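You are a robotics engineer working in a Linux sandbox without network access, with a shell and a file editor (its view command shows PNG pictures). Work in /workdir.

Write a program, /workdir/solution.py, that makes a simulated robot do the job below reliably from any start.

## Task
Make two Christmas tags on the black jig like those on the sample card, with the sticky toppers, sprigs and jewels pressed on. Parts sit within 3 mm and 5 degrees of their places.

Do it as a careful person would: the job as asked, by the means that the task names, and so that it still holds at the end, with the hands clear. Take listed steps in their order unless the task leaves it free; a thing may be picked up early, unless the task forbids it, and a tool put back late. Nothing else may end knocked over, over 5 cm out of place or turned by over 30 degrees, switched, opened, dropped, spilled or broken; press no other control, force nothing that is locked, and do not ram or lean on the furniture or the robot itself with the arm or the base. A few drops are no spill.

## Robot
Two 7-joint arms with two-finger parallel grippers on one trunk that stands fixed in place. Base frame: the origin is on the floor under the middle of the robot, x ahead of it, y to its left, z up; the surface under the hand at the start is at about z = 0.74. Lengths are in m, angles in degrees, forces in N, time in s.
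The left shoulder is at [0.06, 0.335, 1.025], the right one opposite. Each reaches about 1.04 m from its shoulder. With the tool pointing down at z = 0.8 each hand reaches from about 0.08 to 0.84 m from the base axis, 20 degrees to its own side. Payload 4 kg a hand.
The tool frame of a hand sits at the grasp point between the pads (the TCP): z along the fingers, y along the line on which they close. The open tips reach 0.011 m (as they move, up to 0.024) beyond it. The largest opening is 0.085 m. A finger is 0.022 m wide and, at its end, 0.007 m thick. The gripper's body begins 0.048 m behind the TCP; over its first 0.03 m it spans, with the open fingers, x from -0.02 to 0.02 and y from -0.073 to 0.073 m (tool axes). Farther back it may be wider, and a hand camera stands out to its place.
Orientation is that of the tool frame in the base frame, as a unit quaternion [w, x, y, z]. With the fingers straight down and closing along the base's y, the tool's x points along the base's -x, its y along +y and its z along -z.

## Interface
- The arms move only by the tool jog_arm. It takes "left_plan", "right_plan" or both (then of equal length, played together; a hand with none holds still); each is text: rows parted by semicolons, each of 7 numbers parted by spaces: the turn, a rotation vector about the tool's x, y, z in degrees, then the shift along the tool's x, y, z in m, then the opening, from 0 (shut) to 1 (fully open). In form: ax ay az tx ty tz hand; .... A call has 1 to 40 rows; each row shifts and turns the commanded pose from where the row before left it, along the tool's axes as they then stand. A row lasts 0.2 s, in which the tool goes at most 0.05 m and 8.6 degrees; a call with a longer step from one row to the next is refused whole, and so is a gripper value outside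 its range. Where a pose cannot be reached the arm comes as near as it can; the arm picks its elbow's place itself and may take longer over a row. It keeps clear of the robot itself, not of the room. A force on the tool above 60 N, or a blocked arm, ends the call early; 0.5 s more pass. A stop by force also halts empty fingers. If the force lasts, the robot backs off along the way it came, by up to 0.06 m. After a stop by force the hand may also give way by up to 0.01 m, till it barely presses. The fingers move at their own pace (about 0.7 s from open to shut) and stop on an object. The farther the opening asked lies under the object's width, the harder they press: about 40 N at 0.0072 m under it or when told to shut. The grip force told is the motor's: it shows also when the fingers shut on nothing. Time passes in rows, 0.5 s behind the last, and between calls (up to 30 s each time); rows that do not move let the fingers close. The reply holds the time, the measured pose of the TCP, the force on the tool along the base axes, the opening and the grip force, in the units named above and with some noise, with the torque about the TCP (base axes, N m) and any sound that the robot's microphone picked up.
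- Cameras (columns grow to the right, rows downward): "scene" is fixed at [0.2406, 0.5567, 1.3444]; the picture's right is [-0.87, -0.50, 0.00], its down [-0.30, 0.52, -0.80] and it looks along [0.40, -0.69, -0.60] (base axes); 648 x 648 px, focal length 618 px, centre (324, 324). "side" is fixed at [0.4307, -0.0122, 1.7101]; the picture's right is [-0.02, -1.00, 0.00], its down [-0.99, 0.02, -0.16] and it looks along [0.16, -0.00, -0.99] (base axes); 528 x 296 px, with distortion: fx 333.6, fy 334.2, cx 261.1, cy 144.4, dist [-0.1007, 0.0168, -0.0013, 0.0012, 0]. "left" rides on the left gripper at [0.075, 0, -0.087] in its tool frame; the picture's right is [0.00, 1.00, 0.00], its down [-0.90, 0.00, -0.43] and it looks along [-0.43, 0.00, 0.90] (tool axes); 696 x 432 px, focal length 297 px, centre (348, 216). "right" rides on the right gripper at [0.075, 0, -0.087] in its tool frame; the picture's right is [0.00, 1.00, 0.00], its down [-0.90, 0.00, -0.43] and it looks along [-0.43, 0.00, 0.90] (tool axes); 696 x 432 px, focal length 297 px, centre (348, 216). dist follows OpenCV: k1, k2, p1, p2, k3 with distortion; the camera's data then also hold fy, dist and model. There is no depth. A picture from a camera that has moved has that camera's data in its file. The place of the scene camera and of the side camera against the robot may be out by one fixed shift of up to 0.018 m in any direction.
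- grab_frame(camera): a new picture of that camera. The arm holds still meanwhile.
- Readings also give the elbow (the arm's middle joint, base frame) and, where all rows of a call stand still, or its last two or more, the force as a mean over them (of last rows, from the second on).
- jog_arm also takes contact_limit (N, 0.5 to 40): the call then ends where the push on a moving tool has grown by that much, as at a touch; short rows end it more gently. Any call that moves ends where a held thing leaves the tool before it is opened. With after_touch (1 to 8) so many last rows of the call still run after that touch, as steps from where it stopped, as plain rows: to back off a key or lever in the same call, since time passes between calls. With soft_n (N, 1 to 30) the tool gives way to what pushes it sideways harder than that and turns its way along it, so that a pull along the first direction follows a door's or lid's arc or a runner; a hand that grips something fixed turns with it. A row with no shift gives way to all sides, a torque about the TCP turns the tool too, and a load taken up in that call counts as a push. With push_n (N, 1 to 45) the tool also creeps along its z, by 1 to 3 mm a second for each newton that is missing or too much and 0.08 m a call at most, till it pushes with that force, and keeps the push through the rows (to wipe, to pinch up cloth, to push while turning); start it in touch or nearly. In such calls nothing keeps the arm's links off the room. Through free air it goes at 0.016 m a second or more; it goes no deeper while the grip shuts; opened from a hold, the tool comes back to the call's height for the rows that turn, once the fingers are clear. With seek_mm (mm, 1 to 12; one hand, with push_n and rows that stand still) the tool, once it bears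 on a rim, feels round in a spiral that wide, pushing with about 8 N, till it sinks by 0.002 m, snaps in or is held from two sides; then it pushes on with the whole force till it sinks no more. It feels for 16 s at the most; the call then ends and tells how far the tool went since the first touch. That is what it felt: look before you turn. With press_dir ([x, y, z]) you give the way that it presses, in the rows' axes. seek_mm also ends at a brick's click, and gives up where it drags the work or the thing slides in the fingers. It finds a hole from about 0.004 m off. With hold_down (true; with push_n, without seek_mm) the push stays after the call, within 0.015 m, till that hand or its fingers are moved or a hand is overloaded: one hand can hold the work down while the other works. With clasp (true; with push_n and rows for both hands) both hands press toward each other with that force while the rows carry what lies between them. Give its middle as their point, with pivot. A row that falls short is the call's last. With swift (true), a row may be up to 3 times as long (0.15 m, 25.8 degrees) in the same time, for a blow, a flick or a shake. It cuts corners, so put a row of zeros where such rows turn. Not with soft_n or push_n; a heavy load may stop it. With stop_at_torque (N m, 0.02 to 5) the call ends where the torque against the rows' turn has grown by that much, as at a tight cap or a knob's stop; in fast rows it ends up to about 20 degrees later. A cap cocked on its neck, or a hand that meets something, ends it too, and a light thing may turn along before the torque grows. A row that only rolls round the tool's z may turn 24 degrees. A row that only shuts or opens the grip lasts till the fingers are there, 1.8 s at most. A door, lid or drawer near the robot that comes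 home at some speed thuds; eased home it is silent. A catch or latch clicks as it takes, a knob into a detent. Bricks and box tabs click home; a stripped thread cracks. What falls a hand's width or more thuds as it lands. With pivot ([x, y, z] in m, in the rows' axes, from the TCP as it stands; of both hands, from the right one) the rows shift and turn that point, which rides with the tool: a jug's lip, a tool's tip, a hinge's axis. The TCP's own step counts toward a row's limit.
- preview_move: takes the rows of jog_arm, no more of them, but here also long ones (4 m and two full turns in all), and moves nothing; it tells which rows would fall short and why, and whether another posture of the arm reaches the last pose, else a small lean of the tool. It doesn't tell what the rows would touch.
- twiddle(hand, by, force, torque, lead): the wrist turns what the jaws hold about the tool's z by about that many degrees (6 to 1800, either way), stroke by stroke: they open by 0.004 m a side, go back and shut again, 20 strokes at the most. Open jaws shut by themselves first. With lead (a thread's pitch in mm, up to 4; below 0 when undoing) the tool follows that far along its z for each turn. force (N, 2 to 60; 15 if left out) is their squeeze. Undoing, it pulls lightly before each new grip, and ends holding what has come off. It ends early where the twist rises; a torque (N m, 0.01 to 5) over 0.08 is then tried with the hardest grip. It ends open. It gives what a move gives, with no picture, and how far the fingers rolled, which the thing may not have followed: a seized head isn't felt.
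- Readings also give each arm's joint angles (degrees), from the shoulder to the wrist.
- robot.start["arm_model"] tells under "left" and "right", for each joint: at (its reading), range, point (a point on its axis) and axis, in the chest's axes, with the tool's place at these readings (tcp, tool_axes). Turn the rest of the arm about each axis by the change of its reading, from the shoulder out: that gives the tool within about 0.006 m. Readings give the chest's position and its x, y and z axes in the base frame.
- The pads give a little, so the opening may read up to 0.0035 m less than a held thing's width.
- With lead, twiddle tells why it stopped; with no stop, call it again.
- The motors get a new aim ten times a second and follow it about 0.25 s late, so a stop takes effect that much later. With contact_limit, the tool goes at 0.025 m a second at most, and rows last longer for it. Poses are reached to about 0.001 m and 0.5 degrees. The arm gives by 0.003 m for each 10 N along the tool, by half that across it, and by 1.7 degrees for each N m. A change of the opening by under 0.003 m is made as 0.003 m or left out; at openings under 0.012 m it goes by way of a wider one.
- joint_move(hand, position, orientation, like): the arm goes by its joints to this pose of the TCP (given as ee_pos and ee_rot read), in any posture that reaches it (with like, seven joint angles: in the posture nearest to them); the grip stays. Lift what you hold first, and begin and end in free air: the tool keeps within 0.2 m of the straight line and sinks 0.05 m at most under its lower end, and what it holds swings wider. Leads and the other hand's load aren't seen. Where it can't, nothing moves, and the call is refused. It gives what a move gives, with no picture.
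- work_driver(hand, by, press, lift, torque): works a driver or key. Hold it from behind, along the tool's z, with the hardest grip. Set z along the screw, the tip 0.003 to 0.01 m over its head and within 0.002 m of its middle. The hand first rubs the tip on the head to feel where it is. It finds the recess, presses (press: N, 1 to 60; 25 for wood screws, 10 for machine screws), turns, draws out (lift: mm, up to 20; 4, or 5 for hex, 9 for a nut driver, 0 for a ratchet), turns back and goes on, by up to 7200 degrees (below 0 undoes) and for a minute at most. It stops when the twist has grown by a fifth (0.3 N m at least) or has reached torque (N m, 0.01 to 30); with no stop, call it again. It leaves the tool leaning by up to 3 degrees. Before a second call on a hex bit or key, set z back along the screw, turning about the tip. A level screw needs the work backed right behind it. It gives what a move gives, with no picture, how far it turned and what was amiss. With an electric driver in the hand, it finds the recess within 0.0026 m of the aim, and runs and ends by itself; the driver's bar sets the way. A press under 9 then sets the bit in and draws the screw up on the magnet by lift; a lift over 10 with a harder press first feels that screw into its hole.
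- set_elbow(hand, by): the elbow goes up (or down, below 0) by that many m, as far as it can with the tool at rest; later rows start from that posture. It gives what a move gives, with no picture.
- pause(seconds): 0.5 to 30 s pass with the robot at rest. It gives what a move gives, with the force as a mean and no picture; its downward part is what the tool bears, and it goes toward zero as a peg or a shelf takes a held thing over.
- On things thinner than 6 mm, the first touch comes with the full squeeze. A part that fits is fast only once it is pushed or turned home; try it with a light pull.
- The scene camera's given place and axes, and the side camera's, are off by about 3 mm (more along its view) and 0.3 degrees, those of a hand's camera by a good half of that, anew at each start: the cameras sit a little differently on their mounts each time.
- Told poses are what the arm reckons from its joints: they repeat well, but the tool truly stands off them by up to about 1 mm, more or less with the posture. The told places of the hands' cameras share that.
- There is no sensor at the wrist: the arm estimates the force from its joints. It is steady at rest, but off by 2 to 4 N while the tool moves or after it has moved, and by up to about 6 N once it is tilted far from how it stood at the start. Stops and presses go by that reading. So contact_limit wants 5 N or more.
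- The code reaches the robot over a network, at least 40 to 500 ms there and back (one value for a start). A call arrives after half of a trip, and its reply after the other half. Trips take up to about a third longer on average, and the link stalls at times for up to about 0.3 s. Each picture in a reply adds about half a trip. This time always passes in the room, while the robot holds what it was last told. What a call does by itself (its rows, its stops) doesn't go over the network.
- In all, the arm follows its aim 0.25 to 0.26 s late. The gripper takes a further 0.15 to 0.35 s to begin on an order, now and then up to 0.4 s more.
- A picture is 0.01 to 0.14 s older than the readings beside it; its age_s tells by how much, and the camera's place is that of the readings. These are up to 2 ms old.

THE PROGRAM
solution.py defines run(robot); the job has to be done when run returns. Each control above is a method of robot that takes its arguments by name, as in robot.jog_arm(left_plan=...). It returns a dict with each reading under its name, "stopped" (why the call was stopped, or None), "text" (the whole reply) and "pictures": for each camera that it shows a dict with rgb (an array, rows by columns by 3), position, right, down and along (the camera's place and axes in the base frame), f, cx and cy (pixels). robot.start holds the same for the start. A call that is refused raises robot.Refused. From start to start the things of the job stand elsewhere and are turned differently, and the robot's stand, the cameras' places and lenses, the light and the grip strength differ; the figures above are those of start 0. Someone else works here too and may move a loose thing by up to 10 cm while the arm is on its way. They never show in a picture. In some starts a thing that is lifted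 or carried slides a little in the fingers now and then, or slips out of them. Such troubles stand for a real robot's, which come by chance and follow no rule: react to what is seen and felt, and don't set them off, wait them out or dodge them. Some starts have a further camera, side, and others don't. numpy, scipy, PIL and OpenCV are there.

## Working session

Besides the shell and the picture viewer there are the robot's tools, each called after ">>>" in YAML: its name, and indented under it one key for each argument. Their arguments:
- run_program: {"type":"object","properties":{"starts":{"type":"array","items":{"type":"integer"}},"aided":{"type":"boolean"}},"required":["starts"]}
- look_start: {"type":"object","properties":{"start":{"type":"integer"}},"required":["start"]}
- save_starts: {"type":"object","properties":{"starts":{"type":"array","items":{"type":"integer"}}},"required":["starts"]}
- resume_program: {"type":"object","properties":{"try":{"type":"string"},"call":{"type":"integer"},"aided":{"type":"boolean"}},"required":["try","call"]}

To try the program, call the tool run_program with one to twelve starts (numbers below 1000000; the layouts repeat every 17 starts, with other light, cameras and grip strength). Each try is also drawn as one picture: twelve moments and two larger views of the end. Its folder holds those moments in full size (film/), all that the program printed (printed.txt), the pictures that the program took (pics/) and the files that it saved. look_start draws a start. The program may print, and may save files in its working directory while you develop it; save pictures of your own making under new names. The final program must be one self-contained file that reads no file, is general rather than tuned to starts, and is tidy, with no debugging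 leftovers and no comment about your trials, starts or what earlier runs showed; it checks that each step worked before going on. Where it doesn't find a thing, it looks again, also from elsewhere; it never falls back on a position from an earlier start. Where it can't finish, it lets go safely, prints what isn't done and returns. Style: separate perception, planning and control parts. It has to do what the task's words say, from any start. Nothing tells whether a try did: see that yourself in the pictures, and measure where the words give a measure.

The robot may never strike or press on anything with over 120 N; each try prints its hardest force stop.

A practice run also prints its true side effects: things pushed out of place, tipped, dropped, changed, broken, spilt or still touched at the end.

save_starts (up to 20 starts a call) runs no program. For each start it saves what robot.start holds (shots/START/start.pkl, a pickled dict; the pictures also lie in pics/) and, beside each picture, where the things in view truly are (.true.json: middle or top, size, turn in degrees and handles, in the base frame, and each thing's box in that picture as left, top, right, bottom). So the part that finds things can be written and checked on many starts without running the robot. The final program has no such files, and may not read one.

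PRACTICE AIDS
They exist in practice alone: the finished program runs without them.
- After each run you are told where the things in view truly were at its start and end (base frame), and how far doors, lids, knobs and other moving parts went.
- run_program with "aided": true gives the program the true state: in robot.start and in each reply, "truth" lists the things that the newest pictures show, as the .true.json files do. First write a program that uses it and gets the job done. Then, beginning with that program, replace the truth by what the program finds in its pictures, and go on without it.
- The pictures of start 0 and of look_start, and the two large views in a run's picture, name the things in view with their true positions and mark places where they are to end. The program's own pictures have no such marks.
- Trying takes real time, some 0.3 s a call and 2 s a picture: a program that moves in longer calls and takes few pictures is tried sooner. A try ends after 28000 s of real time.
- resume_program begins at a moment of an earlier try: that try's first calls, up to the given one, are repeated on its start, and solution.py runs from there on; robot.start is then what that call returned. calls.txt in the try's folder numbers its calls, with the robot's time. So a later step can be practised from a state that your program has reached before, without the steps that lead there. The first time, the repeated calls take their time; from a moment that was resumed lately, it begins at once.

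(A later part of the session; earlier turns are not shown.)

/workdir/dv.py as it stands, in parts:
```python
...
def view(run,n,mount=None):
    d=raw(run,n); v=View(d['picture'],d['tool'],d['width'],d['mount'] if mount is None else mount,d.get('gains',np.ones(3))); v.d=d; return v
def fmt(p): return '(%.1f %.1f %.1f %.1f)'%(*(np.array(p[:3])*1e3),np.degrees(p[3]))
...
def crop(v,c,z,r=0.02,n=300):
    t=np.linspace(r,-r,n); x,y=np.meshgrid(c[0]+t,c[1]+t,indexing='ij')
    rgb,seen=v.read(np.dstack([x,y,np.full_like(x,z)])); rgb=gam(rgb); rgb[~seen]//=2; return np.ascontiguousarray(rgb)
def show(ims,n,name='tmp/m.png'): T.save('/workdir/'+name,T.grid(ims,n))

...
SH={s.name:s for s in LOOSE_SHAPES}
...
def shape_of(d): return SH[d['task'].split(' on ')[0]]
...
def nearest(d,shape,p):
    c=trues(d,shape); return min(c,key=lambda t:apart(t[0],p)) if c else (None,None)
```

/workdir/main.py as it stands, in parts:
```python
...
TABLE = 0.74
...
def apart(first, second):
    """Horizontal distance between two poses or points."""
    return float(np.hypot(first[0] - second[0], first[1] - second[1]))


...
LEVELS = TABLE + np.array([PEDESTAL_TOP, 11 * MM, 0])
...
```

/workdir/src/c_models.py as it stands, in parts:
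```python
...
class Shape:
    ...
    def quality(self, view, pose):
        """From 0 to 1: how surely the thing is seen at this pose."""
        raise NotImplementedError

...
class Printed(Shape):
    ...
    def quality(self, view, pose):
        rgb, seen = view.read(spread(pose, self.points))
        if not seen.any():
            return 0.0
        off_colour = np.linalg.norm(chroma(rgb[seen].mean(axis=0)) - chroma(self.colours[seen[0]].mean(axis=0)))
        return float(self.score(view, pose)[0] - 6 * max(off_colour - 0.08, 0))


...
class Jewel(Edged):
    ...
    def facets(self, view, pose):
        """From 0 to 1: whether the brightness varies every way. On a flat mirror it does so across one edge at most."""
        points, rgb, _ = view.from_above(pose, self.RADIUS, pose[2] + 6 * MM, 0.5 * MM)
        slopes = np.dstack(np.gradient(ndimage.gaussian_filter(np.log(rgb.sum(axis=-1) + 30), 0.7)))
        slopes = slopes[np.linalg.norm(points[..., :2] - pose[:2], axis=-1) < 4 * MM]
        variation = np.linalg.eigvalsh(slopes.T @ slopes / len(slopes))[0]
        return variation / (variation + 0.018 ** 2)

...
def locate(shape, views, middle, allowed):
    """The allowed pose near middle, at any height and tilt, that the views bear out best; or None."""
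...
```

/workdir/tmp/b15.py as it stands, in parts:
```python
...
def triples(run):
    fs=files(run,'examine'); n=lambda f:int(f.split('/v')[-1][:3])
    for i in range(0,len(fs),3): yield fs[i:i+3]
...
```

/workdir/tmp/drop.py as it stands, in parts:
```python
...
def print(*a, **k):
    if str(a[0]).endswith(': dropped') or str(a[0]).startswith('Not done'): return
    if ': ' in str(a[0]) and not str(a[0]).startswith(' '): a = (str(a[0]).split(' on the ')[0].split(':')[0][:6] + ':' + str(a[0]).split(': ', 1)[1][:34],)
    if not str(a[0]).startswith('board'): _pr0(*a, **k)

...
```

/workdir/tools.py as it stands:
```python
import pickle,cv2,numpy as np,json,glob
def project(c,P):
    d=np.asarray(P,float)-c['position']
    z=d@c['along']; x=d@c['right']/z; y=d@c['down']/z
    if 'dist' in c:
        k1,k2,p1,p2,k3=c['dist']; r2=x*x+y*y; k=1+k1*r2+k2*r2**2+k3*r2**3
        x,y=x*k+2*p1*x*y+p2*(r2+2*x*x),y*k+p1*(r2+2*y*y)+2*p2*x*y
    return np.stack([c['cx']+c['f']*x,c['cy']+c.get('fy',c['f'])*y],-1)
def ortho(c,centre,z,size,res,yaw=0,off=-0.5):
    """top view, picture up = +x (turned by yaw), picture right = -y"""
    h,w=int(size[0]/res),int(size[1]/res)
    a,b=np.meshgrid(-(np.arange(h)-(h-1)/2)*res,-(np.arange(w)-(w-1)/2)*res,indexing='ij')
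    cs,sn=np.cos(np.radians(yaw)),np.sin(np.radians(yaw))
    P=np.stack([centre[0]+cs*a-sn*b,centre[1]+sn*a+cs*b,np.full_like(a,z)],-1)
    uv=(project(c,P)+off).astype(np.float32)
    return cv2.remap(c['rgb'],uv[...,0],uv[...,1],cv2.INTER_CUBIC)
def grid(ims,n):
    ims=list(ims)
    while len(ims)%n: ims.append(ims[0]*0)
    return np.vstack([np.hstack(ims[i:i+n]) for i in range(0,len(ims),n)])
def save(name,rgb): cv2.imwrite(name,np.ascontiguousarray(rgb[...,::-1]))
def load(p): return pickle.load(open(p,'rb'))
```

```bash
cd /workdir && ls runs | tail -8; ls runs/070*; cat tmp/b15.py; cat dv.py; cat mkdrop.sh; cat tmp/ed.py; cp -r src tmp/src_v9
```

```text
065_start30
066_start27
066_start30
067_start27
068_start27
069_start30
070_start27
070_start30
runs/070_start27:
calls.txt
dev.txt
film
film.png
log.txt
pics
printed.txt
solution.py
tasks.pkl
v001_find_fixture.pkl
v002_find_fixture.pkl
v003_calibrate.pkl
v004_calibrate.pkl
v005_read_sample.pkl
v006_read_sample.pkl
v007_read_sample.pkl
v008_calibrate.pkl
v009_calibrate.pkl
v010_read_sample.pkl
v011_read_sample.pkl
v012_read_sample.pkl
v013_sightings.pkl
v014_approach.pkl
v015_approach.pkl
v016_sight_in_hand.pkl
v017_sight_in_hand.pkl
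v018_place_views.pkl
v019_sightings.pkl
v020_approach.pkl
v021_approach.pkl
v022_sight_in_hand.pkl
v023_sight_in_hand.pkl
v024_place_views.pkl
v025_sightings.pkl
v026_approach.pkl
v027_approach.pkl
v028_place_views.pkl
v029_place_views.pkl
v030_place_views.pkl
v031_place_views.pkl
v032_sightings.pkl
v033_examine.pkl
v034_examine.pkl
v035_examine.pkl
v036_find_fixture.pkl
v037_place_views.pkl
v038_place_views.pkl
v039_place_views.pkl
v040_place_views.pkl
v041_sightings.pkl
v042_examine.pkl
v043_examine.pkl
v044_examine.pkl
v045_find_fixture.pkl
v046_place_views.pkl
v047_place_views.pkl
v048_place_views.pkl
v049_place_views.pkl
v050_sightings.pkl
v051_examine.pkl
v052_examine.pkl
v053_examine.pkl
v054_find_fixture.pkl
v055_sight_in_hand.pkl
v056_sight_in_hand.pkl
v057_place_views.pkl
v058_sightings.pkl
v059_approach.pkl
v060_approach.pkl
v061_place_views.pkl
v062_place_views.pkl
v063_place_views.pkl
v064_place_views.pkl
v065_sightings.pkl
v066_examine.pkl
v067_examine.pkl
v068_examine.pkl
v069_find_fixture.pkl
v070_place_views.pkl
v071_place_views.pkl
v072_place_views.pkl
v073_place_views.pkl
v074_sightings.pkl
v075_examine.pkl
v076_examine.pkl
v077_examine.pkl
v078_find_fixture.pkl
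v079_sight_in_hand.pkl
v080_sight_in_hand.pkl
v081_place_views.pkl
v082_sightings.pkl
v083_approach.pkl
v084_approach.pkl
v085_place_views.pkl
v086_place_views.pkl
v087_place_views.pkl
v088_place_views.pkl
v089_sightings.pkl
v090_examine.pkl
v091_examine.pkl
v092_examine.pkl
v093_find_fixture.pkl
v094_place_views.pkl
v095_place_views.pkl
v096_place_views.pkl
v097_place_views.pkl
v098_sightings.pkl
v099_examine.pkl
v100_examine.pkl
v101_examine.pkl
v102_find_fixture.pkl
v103_sight_in_hand.pkl
v104_sight_in_hand.pkl
v105_place_views.pkl
v106_sightings.pkl
v107_approach.pkl
v108_approach.pkl
v109_place_views.pkl
v110_place_views.pkl
v111_place_views.pkl
v112_place_views.pkl
v113_sightings.pkl
v114_examine.pkl
v115_examine.pkl
v116_examine.pkl
v117_find_fixture.pkl
v118_place_views.pkl
v119_place_views.pkl
v120_place_views.pkl
v121_place_views.pkl
v122_sightings.pkl
v123_examine.pkl
v124_examine.pkl
v125_examine.pkl
v126_find_fixture.pkl
v127_place_views.pkl
v128_place_views.pkl
v129_place_views.pkl
v130_place_views.pkl
v131_sightings.pkl
v132_examine.pkl
v133_examine.pkl
v134_examine.pkl
v135_find_fixture.pkl
v136_sight_in_hand.pkl
v137_sight_in_hand.pkl
v138_place_views.pkl
v139_sightings.pkl
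v140_approach.pkl
v141_approach.pkl
v142_place_views.pkl
v143_place_views.pkl
v144_place_views.pkl
v145_place_views.pkl
v146_sightings.pkl
v147_examine.pkl
v148_examine.pkl
v149_examine.pkl
v150_find_fixture.pkl
v151_place_views.pkl
v152_place_views.pkl
v153_place_views.pkl
v154_place_views.pkl
v155_sightings.pkl
v156_examine.pkl
v157_examine.pkl
v158_examine.pkl
v159_find_fixture.pkl
v160_place_views.pkl
v161_place_views.pkl
v162_place_views.pkl
v163_place_views.pkl
v164_sightings.pkl
v165_examine.pkl
v166_examine.pkl
v167_examine.pkl
v168_sightings.pkl
v169_sightings.pkl
v170_examine.pkl
v171_examine.pkl
v172_examine.pkl
v173_find_fixture.pkl
v174_sight_in_hand.pkl
v175_sight_in_hand.pkl
v176_place_views.pkl
v177_sightings.pkl
v178_approach.pkl
v179_approach.pkl
v180_place_views.pkl
v181_place_views.pkl
v182_place_views.pkl
v183_place_views.pkl
v184_sightings.pkl
v185_examine.pkl
v186_examine.pkl
v187_examine.pkl
v188_find_fixture.pkl
v189_place_views.pkl
v190_place_views.pkl
v191_place_views.pkl
v192_place_views.pkl
v193_sightings.pkl
v194_examine.pkl
v195_examine.pkl
v196_examine.pkl
v197_sightings.pkl
v198_sightings.pkl
v199_sightings.pkl
v200_sightings.pkl
v201_sightings.pkl
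v202_sightings.pkl
v203_sightings.pkl
v204_sightings.pkl
v205_examine.pkl
v206_examine.pkl
v207_examine.pkl
v208_find_fixture.pkl
v209_place_views.pkl
v210_place_views.pkl
v211_place_views.pkl
v212_place_views.pkl
v213_sightings.pkl
v214_examine.pkl
v215_examine.pkl
v216_examine.pkl
v217_find_fixture.pkl
v218_place_views.pkl
v219_place_views.pkl
v220_place_views.pkl
v221_place_views.pkl
v222_sightings.pkl
v223_examine.pkl
v224_examine.pkl
v225_examine.pkl
v226_find_fixture.pkl
v227_place_views.pkl
v228_place_views.pkl
v229_place_views.pkl
v230_place_views.pkl
v231_sightings.pkl
v232_examine.pkl
v233_examine.pkl
v234_examine.pkl
v235_find_fixture.pkl
v236_place_views.pkl
v237_place_views.pkl
v238_place_views.pkl
v239_place_views.pkl
v240_sightings.pkl
v241_examine.pkl
v242_examine.pkl
v243_examine.pkl
v244_find_fixture.pkl
v245_sightings.pkl
v246_sightings.pkl
v247_sightings.pkl
v248_sightings.pkl
v249_approach.pkl
v250_examine.pkl
v251_examine.pkl
v252_examine.pkl
v253_sightings.pkl
v254_sightings.pkl
v255_examine.pkl
v256_examine.pkl
v257_examine.pkl
v258_sightings.pkl
v259_examine.pkl
v260_examine.pkl
v261_examine.pkl
v262_approach.pkl
v263_approach.pkl
v264_examine.pkl
v265_examine.pkl
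v266_examine.pkl
v267_find_fixture.pkl
v268_place_views.pkl
v269_place_views.pkl
v270_place_views.pkl
v271_place_views.pkl
v272_sightings.pkl
v273_examine.pkl
v274_examine.pkl
v275_examine.pkl
v276_find_fixture.pkl
v277_place_views.pkl
v278_place_views.pkl
v279_place_views.pkl
v280_place_views.pkl
v281_sightings.pkl
v282_examine.pkl
v283_examine.pkl
v284_examine.pkl
v285_find_fixture.pkl
v286_place_views.pkl
v287_place_views.pkl
v288_place_views.pkl
v289_place_views.pkl
v290_sightings.pkl
v291_examine.pkl
v292_examine.pkl
v293_examine.pkl
v294_find_fixture.pkl
v295_place_views.pkl
v296_place_views.pkl
v297_place_views.pkl
v298_place_views.pkl
v299_sightings.pkl
v300_examine.pkl
v301_examine.pkl
v302_examine.pkl
v303_find_fixture.pkl
v304_place_views.pkl
v305_place_views.pkl
v306_place_views.pkl
v307_place_views.pkl
v308_sightings.pkl
v309_examine.pkl
v310_examine.pkl
v311_examine.pkl
v312_examine.pkl
v313_examine.pkl
v314_examine.pkl
v315_find_fixture.pkl
v316_place_views.pkl
v317_place_views.pkl
v318_place_views.pkl
v319_place_views.pkl
v320_sightings.pkl
v321_examine.pkl
v322_examine.pkl
v323_examine.pkl
v324_find_fixture.pkl
v325_sightings.pkl
v326_approach.pkl
v327_approach.pkl
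v328_place_views.pkl
v329_place_views.pkl
v330_place_views.pkl
v331_place_views.pkl
v332_sightings.pkl
v333_examine.pkl
v334_examine.pkl
v335_examine.pkl
v336_find_fixture.pkl
v337_sight_in_hand.pkl
v338_sight_in_hand.pkl
v339_place_views.pkl
v340_place_views.pkl

runs/070_start30:
calls.txt
dev.txt
film
film.png
log.txt
pics
printed.txt
solution.py
tasks.pkl
v001_find_fixture.pkl
v002_find_fixture.pkl
v003_calibrate.pkl
v004_calibrate.pkl
v005_read_sample.pkl
v006_read_sample.pkl
v007_read_sample.pkl
v008_calibrate.pkl
v009_calibrate.pkl
v010_read_sample.pkl
v011_read_sample.pkl
v012_read_sample.pkl
v013_sightings.pkl
v014_approach.pkl
v015_approach.pkl
v016_sight_in_hand.pkl
v017_sight_in_hand.pkl
v018_place_views.pkl
v019_sightings.pkl
v020_approach.pkl
v021_approach.pkl
v022_sight_in_hand.pkl
v023_sight_in_hand.pkl
v024_place_views.pkl
v025_place_views.pkl
v026_sightings.pkl
v027_approach.pkl
v028_approach.pkl
v029_place_views.pkl
v030_place_views.pkl
v031_place_views.pkl
v032_place_views.pkl
v033_sightings.pkl
v034_examine.pkl
v035_examine.pkl
v036_examine.pkl
v037_find_fixture.pkl
v038_place_views.pkl
v039_place_views.pkl
v040_place_views.pkl
v041_place_views.pkl
v042_sightings.pkl
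v043_examine.pkl
v044_examine.pkl
v045_examine.pkl
v046_find_fixture.pkl
v047_sight_in_hand.pkl
v048_sight_in_hand.pkl
v049_place_views.pkl
v050_sightings.pkl
v051_approach.pkl
v052_approach.pkl
v053_place_views.pkl
v054_place_views.pkl
v055_place_views.pkl
v056_place_views.pkl
v057_sightings.pkl
v058_examine.pkl
v059_examine.pkl
v060_examine.pkl
v061_find_fixture.pkl
v062_sight_in_hand.pkl
v063_sight_in_hand.pkl
v064_place_views.pkl
v065_sightings.pkl
v066_approach.pkl
v067_approach.pkl
v068_examine.pkl
v069_examine.pkl
v070_examine.pkl
v071_find_fixture.pkl
v072_place_views.pkl
v073_place_views.pkl
v074_place_views.pkl
v075_place_views.pkl
v076_sightings.pkl
v077_examine.pkl
v078_examine.pkl
v079_examine.pkl
v080_find_fixture.pkl
v081_sight_in_hand.pkl
v082_sight_in_hand.pkl
v083_place_views.pkl
v084_place_views.pkl
v085_place_views.pkl
v086_place_views.pkl
v087_sightings.pkl
v088_approach.pkl
v089_approach.pkl
v090_place_views.pkl
v091_place_views.pkl
v092_place_views.pkl
v093_place_views.pkl
v094_sightings.pkl
v095_examine.pkl
v096_examine.pkl
v097_examine.pkl
v098_find_fixture.pkl
v099_place_views.pkl
v100_place_views.pkl
v101_place_views.pkl
v102_place_views.pkl
v103_sightings.pkl
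v104_examine.pkl
v105_examine.pkl
v106_examine.pkl
v107_find_fixture.pkl
v108_sight_in_hand.pkl
v109_sight_in_hand.pkl
v110_place_views.pkl
v111_sightings.pkl
v112_approach.pkl
v113_approach.pkl
v114_place_views.pkl
v115_place_views.pkl
v116_place_views.pkl
v117_place_views.pkl
v118_sightings.pkl
v119_examine.pkl
v120_examine.pkl
v121_examine.pkl
v122_sightings.pkl
v123_sightings.pkl
v124_examine.pkl
v125_examine.pkl
v126_examine.pkl
v127_find_fixture.pkl
v128_sight_in_hand.pkl
v129_sight_in_hand.pkl
v130_place_views.pkl
v131_sightings.pkl
v132_approach.pkl
v133_approach.pkl
v134_place_views.pkl
v135_place_views.pkl
v136_place_views.pkl
v137_place_views.pkl
v138_sightings.pkl
v139_examine.pkl
v140_examine.pkl
v141_examine.pkl
v142_sightings.pkl
v143_sightings.pkl
v144_examine.pkl
v145_examine.pkl
v146_examine.pkl
v147_sightings.pkl
v148_sightings.pkl
v149_sightings.pkl
v150_sightings.pkl
v151_sightings.pkl
v152_sightings.pkl
v153_examine.pkl
v154_examine.pkl
v155_examine.pkl
v156_examine.pkl
v157_examine.pkl
v158_examine.pkl
v159_find_fixture.pkl
v160_place_views.pkl
v161_place_views.pkl
v162_place_views.pkl
v163_place_views.pkl
v164_sightings.pkl
v165_examine.pkl
v166_examine.pkl
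v167_examine.pkl
v168_examine.pkl
v169_examine.pkl
v170_examine.pkl
v171_sightings.pkl
v172_examine.pkl
v173_examine.pkl
v174_examine.pkl
v175_find_fixture.pkl
v176_place_views.pkl
v177_place_views.pkl
v178_place_views.pkl
v179_place_views.pkl
v180_sightings.pkl
v181_examine.pkl
v182_examine.pkl
v183_examine.pkl
v184_examine.pkl
v185_examine.pkl
v186_examine.pkl
v187_find_fixture.pkl
v188_place_views.pkl
v189_place_views.pkl
v190_place_views.pkl
v191_place_views.pkl
v192_sightings.pkl
v193_examine.pkl
v194_examine.pkl
v195_examine.pkl
v196_find_fixture.pkl
v197_place_views.pkl
v198_place_views.pkl
v199_place_views.pkl
v200_place_views.pkl
v201_sightings.pkl
v202_examine.pkl
v203_examine.pkl
v204_examine.pkl
v205_find_fixture.pkl
v206_place_views.pkl
v207_place_views.pkl
v208_place_views.pkl
v209_place_views.pkl
v210_sightings.pkl
v211_examine.pkl
v212_examine.pkl
v213_examine.pkl
v214_find_fixture.pkl
v215_sightings.pkl
v216_examine.pkl
v217_examine.pkl
v218_examine.pkl
v219_examine.pkl
v220_examine.pkl
v221_examine.pkl
v222_sightings.pkl
v223_sightings.pkl
v224_sightings.pkl
v225_sightings.pkl
v226_sightings.pkl
v227_sightings.pkl
v228_examine.pkl
v229_examine.pkl
v230_examine.pkl
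v231_examine.pkl
v232_examine.pkl
v233_examine.pkl
v234_find_fixture.pkl
v235_place_views.pkl
v236_place_views.pkl
v237_place_views.pkl
v238_place_views.pkl
v239_sightings.pkl
v240_examine.pkl
v241_examine.pkl
v242_examine.pkl
v243_find_fixture.pkl
v244_place_views.pkl
v245_place_views.pkl
v246_place_views.pkl
v247_place_views.pkl
v248_sightings.pkl
v249_examine.pkl
v250_examine.pkl
v251_examine.pkl
v252_find_fixture.pkl
v253_place_views.pkl
v254_place_views.pkl
v255_place_views.pkl
v256_place_views.pkl
v257_sightings.pkl
v258_examine.pkl
v259_examine.pkl
v260_examine.pkl
v261_find_fixture.pkl
v262_place_views.pkl
v263_place_views.pkl
v264_place_views.pkl
v265_place_views.pkl
v266_sightings.pkl
v267_examine.pkl
v268_examine.pkl
v269_examine.pkl
v270_find_fixture.pkl
v271_place_views.pkl
v272_place_views.pkl
v273_place_views.pkl
v274_place_views.pkl
v275_sightings.pkl
v276_examine.pkl
v277_examine.pkl
v278_examine.pkl
v279_find_fixture.pkl
v280_place_views.pkl
v281_place_views.pkl
v282_place_views.pkl
v283_place_views.pkl
v284_sightings.pkl
v285_examine.pkl
v286_examine.pkl
v287_examine.pkl
v288_find_fixture.pkl
v289_sightings.pkl
v290_approach.pkl
v291_approach.pkl
v292_place_views.pkl
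v293_place_views.pkl
v294_place_views.pkl
v295_place_views.pkl
v296_sightings.pkl
v297_examine.pkl
v298_examine.pkl
v299_examine.pkl
v300_examine.pkl
v301_examine.pkl
v302_examine.pkl
v303_sightings.pkl
v304_examine.pkl
v305_examine.pkl
v306_examine.pkl
v307_sightings.pkl
v308_sightings.pkl
v309_sightings.pkl
v310_examine.pkl
v311_examine.pkl
v312_examine.pkl
v313_sightings.pkl
v314_examine.pkl
v315_examine.pkl
v316_examine.pkl
v317_sightings.pkl
v318_sightings.pkl
v319_examine.pkl
v320_examine.pkl
v321_examine.pkl
v322_place_views.pkl
v323_place_views.pkl
v324_place_views.pkl
v325_place_views.pkl
v326_sightings.pkl
v327_examine.pkl
v328_examine.pkl
v329_examine.pkl
v330_examine.pkl
v331_examine.pkl
v332_examine.pkl
v333_sightings.pkl
v334_sightings.pkl
v335_sightings.pkl
v336_sightings.pkl
v337_sightings.pkl
v338_sightings.pkl
v339_sightings.pkl
v340_examine.pkl
v341_examine.pkl
v342_examine.pkl
v343_examine.pkl
v344_examine.pkl
v345_examine.pkl
v346_sightings.pkl
from dv import *
import time
def triples(run):
    fs=files(run,'examine'); n=lambda f:int(f.split('/v')[-1][:3])
    for i in range(0,len(fs),3): yield fs[i:i+3]
if __name__=='__main__':
  for run in sys.argv[1:]:
    for fs in triples(run):
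        vs=[view(None,f) for f in fs]; d=vs[-1].d; sh=shape_of(d)
        p,t=nearest(d,sh,d['tool'][0])
        if p is None or apart(p,d['tool'][0])>.025: continue
        t0=time.time(); r=locate(sh,vs,np.r_[d['tool'][0][:2],LEVELS[1],0],lambda p:True)
        print(fs[0][14:30],sh.name[:8],'true tilt',t['tilt'],r is not None and '%s tilt %.0f %.0f q %s'%(fmt(relative(p,r)),*np.degrees(r[4:]),' '.join('%.2f'%sh.quality(v,r) for v in vs)),'%.0fs'%(time.time()-t0))
import sys,glob,pickle; sys.path.insert(0,'/workdir')
from main import *
import tools as T
def raw(run,n):
    f=glob.glob(f'/workdir/runs/{run}*/v{n:03d}_*.pkl')[0] if isinstance(n,int) else n
    d=pickle.load(open(f,'rb')); d['picture']['rgb']=cv2.imdecode(d['picture']['rgb'],1); return d
def view(run,n,mount=None):
    d=raw(run,n); v=View(d['picture'],d['tool'],d['width'],d['mount'] if mount is None else mount,d.get('gains',np.ones(3))); v.d=d; return v
def fmt(p): return '(%.1f %.1f %.1f %.1f)'%(*(np.array(p[:3])*1e3),np.degrees(p[3]))
def gam(im,g=0.7): return (255*(np.clip(im,0,255)/255)**g).astype(np.uint8)
def crop(v,c,z,r=0.02,n=300):
    t=np.linspace(r,-r,n); x,y=np.meshgrid(c[0]+t,c[1]+t,indexing='ij')
    rgb,seen=v.read(np.dstack([x,y,np.full_like(x,z)])); rgb=gam(rgb); rgb[~seen]//=2; return np.ascontiguousarray(rgb)
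def show(ims,n,name='tmp/m.png'): T.save('/workdir/'+name,T.grid(ims,n))

NAMES={'berry sprig': 'berry', 'fir sprig': 'fir sprig', 'white topper': 'white joy', 'gold topper': 'gold joy', 'silver jewel': 'silver jewel', 'gold jewel': 'gold jewel', 'rainbow tag': 'thick rainbow', 'burgundy tag': 'thick burgundy'}
SH={s.name:s for s in LOOSE_SHAPES}
def files(run,who=''): return sorted(glob.glob(f'/workdir/runs/{run}*/v???_{who}*.pkl'))
def shape_of(d): return SH[d['task'].split(' on ')[0]]
def trues(d,shape):
    return [(np.r_[t['centre'][:2],t['centre'][2]-shape.height/2,np.radians(t['yaw']+90)],t) for t in d['truth'] or [] if NAMES[shape.name] in t['name']]
def nearest(d,shape,p):
    c=trues(d,shape); return min(c,key=lambda t:apart(t[0],p)) if c else (None,None)
#!/bin/bash
cd /workdir; (cat dev.py tmp/drop.py; echo "TAG_DROPS, TRIM_DROPS = $1, $2"; [ "$2" = 0 ] && echo "_nt = Job.next_task
Job.next_task = lambda s: (lambda t: t if t and not t.base else None)(_nt(s))") > tmp/devdrop.py; ./build.sh tmp/devdrop.py; ./py -c "import solution"
def sub(f,a,b):
    f='/workdir/src/'+f; s=open(f).read(); assert s.count(a)==1,(f,a,s.count(a)); open(f,'w').write(s.replace(a,b))
def between(f,a,b,new):
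    f='/workdir/src/'+f; s=open(f).read(); assert s.count(a)==1,(f,a,s.count(a)); i=s.index(a); j=s.index(b,i+1) if b else len(s); open(f,'w').write(s[:i]+new+s[j:])
```

```bash
cd /workdir && cat dev.py; cat mkstate.py; cat tmp/x44.py; cat build.sh
```

```text
# ======== development logging (not part of the final program) ========
import pickle, builtins, time as _time
def print(*a, **k):
    if 'file' in k: return builtins.print(*a, **k)
    with open('dev.txt', 'a') as o: builtins.print(*a, file=o)
    if not str(a[0]).startswith((' ', '==', 'calib', 'sample', 'jig')): builtins.print(*a)
def _f(p): return None if p is None else '(%.1f %.1f %.1f %.1f)' % (*(np.array(p[:3]) * 1e3), np.degrees(wrap(p[3])))
_STATE = {'n': 0, 'truth': None, 'tag': '', 'calls': 0, 'arms': {}}
_NAMES = {'berry sprig': 'berry', 'fir sprig': 'fir sprig', 'white topper': 'white joy', 'gold topper': 'gold joy', 'silver jewel': 'silver jewel', 'gold jewel': 'gold jewel', 'rainbow tag': 'thick rainbow', 'burgundy tag': 'thick burgundy'}
def _true(shape, pose):
    c = [t for t in _STATE['truth'] or [] if _NAMES.get(shape.name, '#') in t['name']]
    return min(c, key=lambda t: apart(t['centre'], pose)) if c else None
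def _truth(shape, pose):
    t = _true(shape, pose)
    return 'TRUE %d %d z%d yaw %d tilt %s' % (round(t['centre'][0]*1e3), round(t['centre'][1]*1e3), round(t['foot_top_z'][0]*1e3), t['yaw'] + 90, t['tilt']) if t else ''
class _Robot:
    def __init__(s, r): s._r = r; s.start = r.start; s.Refused = r.Refused
    def __getattr__(s, k):
        f = getattr(s._r, k)
        def g(**a):
            r = f(**a)
            _STATE['calls'] += 1
            h = 'left' if 'left_plan' in a or a.get('hand') == 'left' else 'right'
            if k in ('jog_arm', 'joint_move'):
                rows = a.get(h + '_plan', '').split(';')
                tot = np.array([[float(x) for x in row.split()] for row in rows]).sum(0)[3:6] * 1e3 if k == 'jog_arm' else np.zeros(3)
                with open('log.txt', 'a') as o: print(_STATE['calls'], r['clock'], h, len(rows), 'G' if 'contact_limit' in a else '-', tot.round(1).tolist(), r[h + '_ee_pos'], 'F', r[h + '_wrist_force'], 'w', r[h + '_grip_width'], r[h + '_grip_force'], (r['stopped'] or '')[:90], file=o)
            if k == 'grab_frame': _STATE['truth'] = r.get('truth')
            elif k == 'preview_move':
                if 'fall short' in r['text']: print('      preview:', r['text'][:160].replace('\n', ' '))
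            elif r.get('stopped') and 'as much as was asked' not in r['stopped']: print('      STOP call %d t=%s' % (_STATE['calls'], r['clock']), r[h + '_ee_pos'], r['stopped'][:100])
            return r
        return g
def _wrap(cls, name, after):
    f = getattr(cls, name)
    def g(self, *a, **k):
        r = f(self, *a, **k); after(self, r, *a, **k); return r
    setattr(cls, name, g)
def _look2(self):
    picture = dict(self.robot.grab_frame(camera=self.name)["pictures"][self.name])
    picture["position"] = np.array(picture["position"]) - self.height_error * UP
    import inspect as _i
    who = [f.function for f in _i.stack()[1:5] if f.function not in ('look_from', '<listcomp>')][0]
    _STATE['n'] += 1
    small = dict(picture); small['rgb'] = cv2.imencode('.png', picture['rgb'])[1]
    pickle.dump(dict(picture=small, tool=self.tool, width=self.width, mount=self.mount_error, gains=self.gains, truth=_STATE['truth'], who=who, task=_STATE['tag'], side=self.side, call=_STATE['calls']), open('v%03d_%s.pkl' % (_STATE['n'], who), 'wb'))
    return View(picture, self.tool, self.width, self.mount_error, self.gains)
Arm.look = _look2
_wrap(Job, 'find_fixture', lambda s, r, sh, sp: print(sh.name, _f(r)))
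_wrap(Job, 'calibrate', lambda s, r, a: print('calib', a.name, 'h %.1f' % (a.height_error * 1e3), 'mount', (a.mount_error * 1e3).round(1), 'gains', a.gains.round(2), 'jig', _f(s.jig), 't', a.reading['clock']))
_wrap(Job, 'read_sample', lambda s, r, t: print('sample v%d' % _STATE['n'], ' '.join('%s(%.1f %.1f %.1f)' % (k.part.shape.name[:6], *k.place[:2] * 1e3, np.degrees(k.place[3])) for k in s.tasks if k.base and k.base.part is t)))
_wrap(Job, 'approach', lambda s, r, a, t, v, g: print('   approach v%d' % _STATE['n'], _f(g), '->', r and '%s grip %s pitch %.0f spin %.0f off %.1f gap %.1f' % (_f(r[0]), _f(r[1].grip.pose), np.degrees(r[1].grip.pitch), np.degrees(r[1].spin), np.hypot(*r[1].offset[:2]) * 1e3, r[1].gap * 1e3), _truth(t.part.shape, g)))
_wrap(Arm, 'grasp', lambda s, r, w, l=0: print('   grasp', r, 'call', _STATE['calls'], 'want %.1f got %.1f force %s' % (w * 1e3, s.width * 1e3, s.reading[s.name + '_grip_force']), 'at', _f(s.pose)))
_wrap(Job, 'examine', lambda s, r, a, t, g: print('   examine v%d' % _STATE['n'], _f(g), '->', r and '%s %s grip %s pitch %.0f clear %.1f w %.1f gap %.1f %s' % (type(r[1]).__name__, _f(r[0]), _f(r[1].grip.pose), np.degrees(r[1].grip.pitch), r[1].grip.clearance * 1e3, r[1].grip.width * 1e3, r[1].gap * 1e3, 'FLIP' * bool(getattr(r[1], 'turn_over', 0)))))
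_loc = locate
def locate(shape, views, middle, allowed):
    p = _loc(shape, views, middle, allowed)
    print('      locate v%d' % _STATE['n'], type(shape).__name__, p is not None and '%s tilt %.0f %.0f q %s side %s' % (_f(p), *np.degrees(p[4:]), ' '.join('%.2f' % shape.quality(v, p) for v in views), shape.shows_this_side(views, p)), _truth(shape, middle))
    return p
_VAR = {}
_bd = Arm.bear_down
def _bd2(self, z, force):
    f0, c0 = np.array(self.reading[self.name + '_wrist_force']), _STATE['calls']; _bd(self, z, force)
    print('   press F', (np.array(self.reading[self.name + '_wrist_force']) - f0).round(1), 'calls', _STATE['calls'] - c0, 'dz %.1f' % ((self.pose[2] - z) * 1e3), _f(self.pose), 'pitch %.0f w %.1f' % (np.degrees(self.pitch), self.width * 1e3), 'call', _STATE['calls'])
Arm.bear_down = _bd2
_sf = share_followed
def share_followed(shape, pose, a, b):
    r = _sf(shape, pose, a, b); t = _true(shape, pose)
    stuck = t and (t['foot_top_z'][0] > .7595 or t['tilt'] > 2)
    print(('%s CLING' % shape.name if r >= .4 or stuck else '   ') + ' followed v%d %.2f' % (_STATE['n'], r), _truth(shape, pose))
    return r
_wrap(Job, 'seize', lambda s, r, a, t, p, plan: print('   seized clear %.1f pitch %.0f' % (plan.grip.clearance * 1e3, np.degrees(plan.grip.pitch))))
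_wrap(Job, 'inspect', lambda s, r, t: print('   inspect', r, 'call', _STATE['calls']) if not r else None)
_track, _tri, _held = track, triangulate, track_held
def track(shape, view, guess, **k):
    p, q = _track(shape, view, guess, **k)
    extra = ' freez %.1f' % ((refine(shape, [view], p, 0.4 * MM, free_height=True)[2] - p[2]) * 1e3) if isinstance(shape, Tinted) else ''
    print('      track v%d' % _STATE['n'], shape.name, 'rel', _f(relative(guess, p)), 'abs', _f(p), 'q %.2f' % q + extra, _truth(shape, p))
    return p, q
def track_held(shape, view, gripped, yaw, floor):
    p, q = _held(shape, view, gripped, yaw, floor)
    print('      held v%d' % _STATE['n'], 'slide', _f(relative(np.r_[gripped[:3], yaw], p + [0, 0, 0, yaw - gripped[3]])), 'abs', _f(p), 'q %.2f' % q, _truth(shape, p))
    return p, q
def triangulate(shape, s):
    p = _tri(shape, s); print('      tri', _f(p), 'q', ['%.2f' % shape.quality(v, p) for v, _ in s]); return p
_feel = Arm.feel_down
def _feel2(self, z, **k):
    r = _feel(self, z, **k)
    if r: print('      touch (to %.1f)' % (z * 1e3), _f(self.pose), self.reading[self.name + '_wrist_force'])
    return r
Arm.feel_down = _feel2
_co = Job.advance
def _co2(self, task):
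    _STATE['tag'] = str(task); print('==', task, 'PRESS' if task.laid else 'LAY', task.failures, _f(self.target(task)), 't', max(a.reading['clock'] for a in self.arms.values()), 'cpu %.0f' % _time.process_time(), 'call', _STATE['calls']); _co(self, task)
Job.advance = _co2
def run(robot):
    job = Job(_Robot(robot)); job.run()
    pickle.dump([(str(t), t.place, t.pose) for t in job.tasks], open('tasks.pkl', 'wb'))
    print('END t', max(a.reading['clock'] for a in job.arms.values()), 'cpu %.0f' % _time.process_time(), 'call', _STATE['calls'])
    if robot.start.get('truth') is not None: final_check(job)
def final_check(job):
    """Measure the placed parts against the sample's true layout, then stand each tag on edge."""
    robot, arms = job.robot._r, job.arms
    SAMPLE = {'gold joy': [(-4.2, .3, -1.2)], 'gold jewel': [(31.2, 14.1, 0), (-29, -17.2, 0), (-40.9, 6.1, 0)], 'white joy': [(-4.2, 0, 0)], 'berry': [(-40.8, 8.3, 0)], 'fir sprig': [(30.7, 3.2, 8.2)], 'silver jewel': [(-30.8, -18, 0)]}
    Arm.feel_down = _feel
    for task in job.tasks:
        if task.base or not task.done: continue
        side = job.side_of(task.pose); arm = job.arm(side); pose = task.pose
        def state():
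            ts = robot.grab_frame(camera=arm.name)['truth']
            tag = min((t for t in ts if 'thick' in t['name']), key=lambda t: np.linalg.norm(np.array(t['centre']) - arm.tool[0]))
            return tag, [t for t in ts if any(k in t['name'] for k in SAMPLE) and np.linalg.norm(np.array(t['centre']) - tag['centre']) < .05]
        tcp = np.r_[pose[:2], .756 - .005 + tip_reach(.058), pose[3]]
        arm.travel(tcp + [0, 0, .04, 0], .066); tag, before = state()
        tp = lambda t: np.r_[t['centre'], np.radians(t['yaw'] + 90)]
        out = []
        for t in before:
            r = relative(tp(tag), tp(t)); key = [k for k in SAMPLE if k in t['name']][0]
            w = min(SAMPLE[key], key=lambda w: apart(w, r * 1e3))
            out.append('%s %.1f%s%s' % (key[:6], apart(w, r * 1e3), '' if 'jewel' in key else '/%.0f' % (np.degrees(r[3]) - w[2]), ' TILT%d' % t['tilt'] if t['tilt'] > 1 else ''))
        print('FINAL', tag['name'], 'z', tag['foot_top_z'], ', '.join(out))
        arm.feel_down(tcp[2], step=.003); arm.settle(tcp, .0007); arm.grasp(.058)
        local = lambda t: (np.array(t['centre']) - arm.tool[0]) @ arm.tool[1]
        mine = [k for k in job.tasks if k.base is task and k.pose is not None]
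        was = [local(min(before, key=lambda t: apart(t['centre'], k.pose))) - local(tag) for k in mine]
        try:
            arm.move((tcp + [0, 0, .02, 0], 0), step=.004)
            arm.move((np.array([.55, side * .2, .95, 0]), 0), step=.02)
            arm.move((np.array([.62, side * .2, .95, 0]), np.radians(80)), step=.02)
            arm.reading = robot.pause(seconds=1); tag, after = state()
            print('BONDS tilt', tag['tilt'], ', '.join('%s %s' % (k.part.shape.name[:6], 'ok' if any(np.linalg.norm(local(t) - local(tag) - w) < .004 for t in after) else 'LOST') for k, w in zip(mine, was)))
            arm.move((np.array([.55, side * .2, .95, 0]), 0), step=.02)
            arm.move((np.array([.40, side * .15, .80, 0]), 0), step=.02); arm.feel_down(.75, step=.002); arm.release()
        except Trouble as e: print('BONDS test broke off:', e); arm.release()
        arm.park()
"""print code that rebuilds the Job after prepare, from a run's dev.txt and tasks.pkl"""
import sys,re,pickle,numpy as np
run=sys.argv[1]; txt=open(f'/workdir/runs/{run}/dev.txt').read()
num=lambda s:[float(x) for x in s.split()]
cal={m[1]:(float(m[2]),num(m[3]),num(m[4])) for m in re.finditer(r'calib (\w+) h (\S+) mount \[(.*?)\] gains \[(.*?)\]',txt)}
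jig=num(re.findall(r'calib .* jig \((.*?)\)',txt)[-1]); card=num(re.search(r'sample card \((.*?)\)',txt)[1])
tasks=[(n,np.round(p,5).tolist()) for n,p,_ in pickle.load(open(f'/workdir/runs/{run}/tasks.pkl','rb'))]
print(f'''
def restore(robot):
    job = Job(robot); P = lambda p: np.r_[np.array(p[:3]) * MM, np.radians(p[3])]
    job.jig, job.card = P({jig}), P({card})
    for arm in job.arms.values():
        h, mount, gains = {cal}[arm.name]
        arm.set_height(h * MM); arm.mount_error = np.array(mount) * MM; arm.gains = np.array(gains); arm.opening = min(arm.width, MAX_OPENING)
    parts = {{p.shape.name: p for p in TAGS + sum(TRIMMINGS.values(), [])}}
    for name, place in {tasks}:
        part = parts[name.split(' on ')[0]]
        if ' on ' in name: job.tasks.append(Task(part, base, np.array(place), compose(base.sample, place)))
        else:
            base = Task(part, None, np.array(place), compose(job.card, SAMPLE_TAGS[part.shape])); job.tasks.append(base)
    return job
''')
def run(robot):
    robot = _Robot(robot); robot.start.update(robot.pause(seconds=0.5)); job = restore(robot); job.prepare = lambda: None
    ts = robot.grab_frame(camera='scene')['truth']
    job.tasks = [t for t in job.tasks if t.base is None]
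    for t in job.tasks:
        c = [k for k in ts if _NAMES[t.part.shape.name] in k['name']][0]; t.left_at = np.r_[c['centre'], 0]; t.failures = 3
    job.run()
#!/bin/bash
cd /workdir; cat src/[a-h]_*.py > main.py
cp main.py solution.py
if [ -n "$1" ]; then cat "$1" >> solution.py; fi
```

```bash
cd /workdir && ./build.sh && cat > tmp/c1.py <<'EOF'
from dv import *
sys.path.insert(0,'/workdir/tmp')
from b15 import triples
import multiprocessing as mp
def one(fs):
    vs=[view(None,f) for f in fs]; d=vs[-1].d; sh=shape_of(d)
    if 'jewel' not in sh.name: return None
    g=d['tool'][0]
    p,t=nearest(d,sh,g)
    res=[]
    for s in (sh,sh.back):
        r=locate(s,vs,np.r_[g[:2],LEVELS[1],0],lambda p:True)
        res.append(r)
    return fs,sh.name,p,t and t['tilt'],res
if __name__=='__main__':
    all_=[fs for run in ('070_start27','070_start30') for fs in triples(run)]
    with mp.Pool(8) as P: out=[o for o in P.map(one,all_) if o]
    pickle.dump(out,open('tmp/jex.pkl','wb'))
    print(len(out))
EOF
nproc; time ./py tmp/c1.py
cat > tmp/c2.py <<'EOF'
from dv import *
out=pickle.load(open('tmp/jex.pkl','rb'))
for i,(fs,name,p,tilt,res) in enumerate(out):
    vs=[view(None,f) for f in fs]; sh=SH[name]
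    s='%2d %s %s %s tilt %s'%(i,fs[0].split('runs/')[1][9:16],name[:4],p is not None and fmt(p)[:-6],tilt)
    for x,r in zip((sh,sh.back),res):
        if r is None: s+=' | None'; continue
        s+=' | d%.1f dz%.1f q %s f %s'%(apart(r,p)*1e3 if p is not None else -1,(r[2]-(p[2] if p is not None else TABLE))*1e3,' '.join('%d'%(100*x.quality(v,r)) for v in vs),' '.join('%d'%(100*x.facets(v,r)) for v in vs))
    print(s)
EOF
./py tmp/c2.py
```

```text
2
57
 0 27/v147 gold (652.0 -56.0 739.8  tilt 180 | d0.8 dz3.8 q 87 82 48 f 14 70 63 | d0.6 dz-2.7 q 100 71 96 f 13 24 12
 1 27/v156 gold (425.0 73.0 739.8  tilt 180 | d0.2 dz1.7 q 78 79 43 f 10 7 6 | d0.6 dz-2.7 q 100 89 85 f 10 8 8
 2 27/v165 gold (432.0 75.0 739.8  tilt 0 | d0.0 dz-2.4 q 51 48 50 f 94 94 91 | d0.2 dz-4.6 q 7 8 10 f 95 94 93
 3 27/v170 gold (761.0 -106.0 761.8 tilt 0 | d1.2 dz-0.6 q 93 68 76 f 91 91 89 | d0.9 dz-5.5 q 17 6 8 f 91 96 95
 4 27/v185 gold (723.0 -98.0 753.8 tilt 180 | d1.0 dz2.1 q 100 100 75 f 49 9 4 | d0.8 dz-3.1 q 94 95 98 f 52 17 5
 5 27/v194 gold (423.0 73.0 741.8 tilt 128 | d0.4 dz-0.4 q 56 26 57 f 70 82 18 | d0.5 dz-5.9 q 46 19 81 f 61 83 4
 6 27/v205 gold (432.0 75.0 739.8  tilt 0 | d435.6 dz18.4 q 48 35 56 f 4 8 17 | d435.8 dz11.8 q 53 57 59 f 4 13 10
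 7 27/v214 gold (432.0 75.0 739.8  tilt 0 | d435.7 dz18.0 q 48 39 53 f 4 8 15 | d435.9 dz11.8 q 56 59 60 f 4 11 10
 8 27/v223 gold (432.0 75.0 739.8  tilt 0 | d436.3 dz17.8 q 48 39 54 f 5 8 11 | d436.4 dz11.9 q 56 59 60 f 5 12 7
 9 27/v232 gold (432.0 75.0 739.8  tilt 0 | d436.4 dz17.8 q 43 37 51 f 3 10 13 | d436.3 dz11.8 q 54 62 62 f 2 11 6
10 27/v241 gold (432.0 75.0 739.8  tilt 0 | d436.3 dz17.6 q 46 40 53 f 5 17 13 | d436.4 dz11.8 q 51 56 60 f 5 16 8
11 27/v250 gold (432.0 75.0 739.8  tilt 0 | d0.9 dz0.5 q 60 40 37 f 91 90 96 | d0.3 dz-4.0 q 13 7 3 f 91 94 97
12 27/v255 gold (432.0 75.0 739.8  tilt 0 | d0.4 dz-2.0 q 67 51 50 f 95 94 95 | d9.0 dz-4.8 q 33 26 84 f 72 74 5
13 27/v259 gold (534.0 38.0 757.8 tilt 0 | d368.4 dz-0.7 q 35 40 39 f 85 87 80 | d367.7 dz-6.1 q 13 25 20 f 85 72 78
14 27/v264 gold (432.0 75.0 739.8  tilt 0 | d436.1 dz18.5 q 48 39 51 f 5 13 11 | d436.3 dz12.2 q 53 60 62 f 5 10 9
15 27/v273 gold (432.0 75.0 739.8  tilt 0 | d436.4 dz17.2 q 46 43 54 f 5 14 16 | d436.4 dz11.4 q 56 56 56 f 5 12 13
16 27/v282 gold (432.0 75.0 739.8  tilt 0 | d436.4 dz18.2 q 46 39 51 f 7 6 18 | d436.5 dz12.1 q 53 57 65 f 7 9 9
17 27/v291 gold (432.0 75.0 739.8  tilt 0 | d436.6 dz18.0 q 48 35 53 f 8 14 8 | d436.5 dz12.1 q 54 64 57 f 7 12 4
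18 27/v300 gold (432.0 75.0 739.8  tilt 0 | d436.4 dz17.4 q 48 43 54 f 6 8 22 | d436.6 dz11.6 q 54 59 62 f 6 10 15
19 27/v309 gold (432.0 75.0 739.8  tilt 0 | d436.4 dz18.1 q 45 37 53 f 6 7 26 | d436.6 dz11.8 q 54 54 65 f 7 8 8
20 27/v312 gold (534.0 38.0 757.8 tilt 0 | d449.2 dz-3.0 q 39 45 50 f 4 7 7 | d449.3 dz-6.2 q 53 59 59 f 3 7 7
21 27/v321 gold (432.0 75.0 739.8  tilt 0 | d436.6 dz17.2 q 48 39 57 f 5 10 10 | d436.7 dz11.5 q 54 65 71 f 5 12 6
22 27/v333 silv (589.0 142.0 757.8 tilt 0 | d1.0 dz0.5 q 73 90 82 f 97 85 85 | d1.0 dz-2.6 q 3 26 20 f 97 85 88
23 30/v119 gold (627.0 -188.0 739.8  tilt 0 | d1.5 dz-3.1 q 50 42 35 f 97 92 93 | d1.1 dz-4.5 q 5 9 5 f 97 95 96
24 30/v124 gold (745.0 -241.0 761.8 tilt 0 | d1.2 dz0.4 q 87 62 54 f 94 79 90 | d1.4 dz-5.0 q 9 10 7 f 95 93 96
25 30/v139 gold (627.0 -188.0 739.8  tilt 0 | d1.3 dz-2.7 q 41 29 39 f 97 91 90 | d1.2 dz-5.0 q 4 8 5 f 97 93 95
26 30/v144 gold (667.0 -185.0 739.8  tilt 0 | d0.7 dz-2.7 q 41 37 42 f 97 90 87 | d0.5 dz-4.4 q 3 8 8 f 97 93 94
27 30/v153 gold (635.0 -112.0 757.8 tilt 0 | d368.5 dz-0.2 q 29 37 35 f 88 90 85 | d367.9 dz-5.6 q 10 14 14 f 88 82 83
28 30/v156 gold (635.0 -112.0 757.8 tilt 0 | d438.0 dz0.4 q 48 37 46 f 1 3 3 | d438.1 dz-6.0 q 50 64 56 f 1 3 2
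29 30/v165 gold (635.0 -112.0 757.8 tilt 0 | d438.0 dz0.2 q 45 35 48 f 1 2 25 | d438.1 dz-5.9 q 53 60 53 f 1 2 3
30 30/v168 gold (635.0 -112.0 757.8 tilt 0 | d398.6 dz-1.3 q 40 51 35 f 1 6 40 | d398.8 dz-4.9 q 50 56 57 f 1 2 1
31 30/v172 gold (635.0 -112.0 757.8 tilt 0 | d398.5 dz-1.3 q 35 50 28 f 0 3 51 | d398.8 dz-5.3 q 50 56 57 f 0 1 3
32 30/v181 gold (635.0 -112.0 757.8 tilt 0 | d398.7 dz-1.9 q 42 46 34 f 0 3 44 | d398.7 dz-5.6 q 54 53 59 f 0 1 3
33 30/v184 gold (635.0 -112.0 757.8 tilt 0 | d438.1 dz0.6 q 48 29 56 f 1 2 3 | d438.1 dz-5.4 q 53 60 59 f 1 3 2
34 30/v193 gold (635.0 -112.0 757.8 tilt 0 | d437.8 dz0.1 q 48 39 56 f 1 2 13 | d438.0 dz-6.0 q 54 59 60 f 1 3 2
35 30/v202 gold (635.0 -112.0 757.8 tilt 0 | d437.9 dz0.5 q 43 39 51 f 2 3 6 | d437.9 dz-5.5 q 50 64 56 f 1 2 1
36 30/v211 gold (635.0 -112.0 757.8 tilt 0 | d437.8 dz0.2 q 43 37 54 f 1 4 20 | d437.9 dz-5.5 q 53 62 56 f 1 3 1
37 30/v216 gold (627.0 -188.0 739.8  tilt 0 | d1.4 dz-3.1 q 34 34 42 f 97 93 94 | d0.7 dz-3.4 q 2 5 4 f 97 96 96
38 30/v219 gold (667.0 -185.0 739.8  tilt 0 | d1.4 dz5.8 q 42 29 34 f 97 91 66 | d0.2 dz-4.4 q 3 5 11 f 97 95 92
39 30/v228 gold (635.0 -112.0 757.8 tilt 0 | d368.2 dz0.2 q 29 40 37 f 87 90 81 | d367.6 dz-5.5 q 10 19 18 f 87 78 80
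40 30/v231 gold (635.0 -112.0 757.8 tilt 0 | d437.8 dz0.2 q 43 39 54 f 1 2 7 | d437.9 dz-5.5 q 50 60 57 f 0 3 2
41 30/v240 gold (635.0 -112.0 757.8 tilt 0 | d437.7 dz-1.0 q 45 43 40 f 1 4 12 | d437.9 dz-5.8 q 53 60 59 f 1 4 2
42 30/v249 gold (635.0 -112.0 757.8 tilt 0 | d437.6 dz0.9 q 45 37 56 f 0 2 6 | d437.6 dz-5.3 q 51 59 62 f 0 2 2
43 30/v258 gold (635.0 -112.0 757.8 tilt 0 | d437.4 dz-0.4 q 45 42 60 f 1 2 11 | d437.6 dz-5.6 q 54 60 56 f 0 2 2
44 30/v267 gold (635.0 -112.0 757.8 tilt 0 | d437.5 dz-0.2 q 42 37 51 f 1 4 5 | d437.4 dz-6.0 q 51 64 57 f 1 4 2
45 30/v276 gold (635.0 -112.0 757.8 tilt 0 | d437.3 dz0.5 q 42 35 57 f 1 4 11 | d437.4 dz-5.8 q 53 59 60 f 1 4 2
46 30/v285 gold (635.0 -112.0 757.8 tilt 0 | d437.0 dz0.5 q 45 35 56 f 1 2 6 | d436.9 dz-5.4 q 51 57 62 f 1 4 1
47 30/v297 silv (650.0 -18.0 762.8 tilt 0 | d22.9 dz-7.0 q 51 49 39 f 85 84 81 | d0.8 dz-1.8 q 5 13 3 f 94 88 95
48 30/v300 silv (650.0 -18.0 762.8 tilt 0 | d18.2 dz-3.5 q 0 0 0 f 96 96 97 | d22.7 dz-7.2 q 21 21 16 f 83 80 84
49 30/v304 silv (650.0 -18.0 762.8 tilt 0 | d55.0 dz-2.0 q 0 4 14 f 99 98 89 | d55.1 dz-5.5 q 0 0 0 f 99 98 96
50 30/v310 silv (650.0 -18.0 762.8 tilt 0 | d293.5 dz-8.5 q 6 9 7 f 87 94 94 | d291.6 dz-10.7 q 0 2 2 f 6 20 39
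51 30/v314 silv (650.0 -18.0 762.8 tilt 0 | d163.1 dz-17.5 q 76 100 79 f 80 83 89 | d178.0 dz-20.5 q 17 21 19 f 81 80 81
52 30/v319 silv (650.0 -18.0 762.8 tilt 0 | d75.0 dz-8.3 q 26 10 7 f 90 74 92 | d91.2 dz-21.5 q 2 5 4 f 96 94 97
53 30/v327 silv (650.0 -18.0 762.8 tilt 0 | d18.2 dz-3.0 q 0 0 0 f 96 95 96 | d0.9 dz-1.6 q 4 38 5 f 96 73 92
54 30/v330 silv (650.0 -18.0 762.8 tilt 0 | d18.2 dz-3.0 q 0 0 0 f 96 96 97 | d24.3 dz-3.8 q 11 20 7 f 80 80 70
55 30/v340 silv (650.0 -18.0 762.8 tilt 0 | d146.7 dz-7.7 q 7 6 9 f 44 90 68 | d166.2 dz-22.0 q 3 5 7 f 97 95 94
56 30/v343 silv (650.0 -18.0 762.8 tilt 0 | d75.6 dz-8.3 q 18 12 7 f 92 80 90 | d91.3 dz-21.9 q 2 4 3 f 96 94 97
real	0m12.813s
user	0m23.422s
sys	0m0.624s
```

```bash
cd /workdir && cat > tmp/c3.py <<'EOF'
from dv import *
out=pickle.load(open('tmp/jex.pkl','rb'))
ims=[]
for i in map(int,sys.argv[1:]):
    fs,name,p,tilt,res=out[i]
    vs=[view(None,f) for f in fs]; sh=SH[name]
    r=res[0] if p is None or apart(res[0],p)>.01 and i not in (47,) else p
    for v in vs:
        c=crop(v,r,r[2]+.0045,0.014,150); cv2.putText(c,str(i),(2,14),0,.5,(255,255,255)); ims.append(c)
show(ims,9)
EOF
./py tmp/c3.py 0 1 4 2 23 26 3 24 5 6 13 30 22 47 51
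```

```text
(no output)
```

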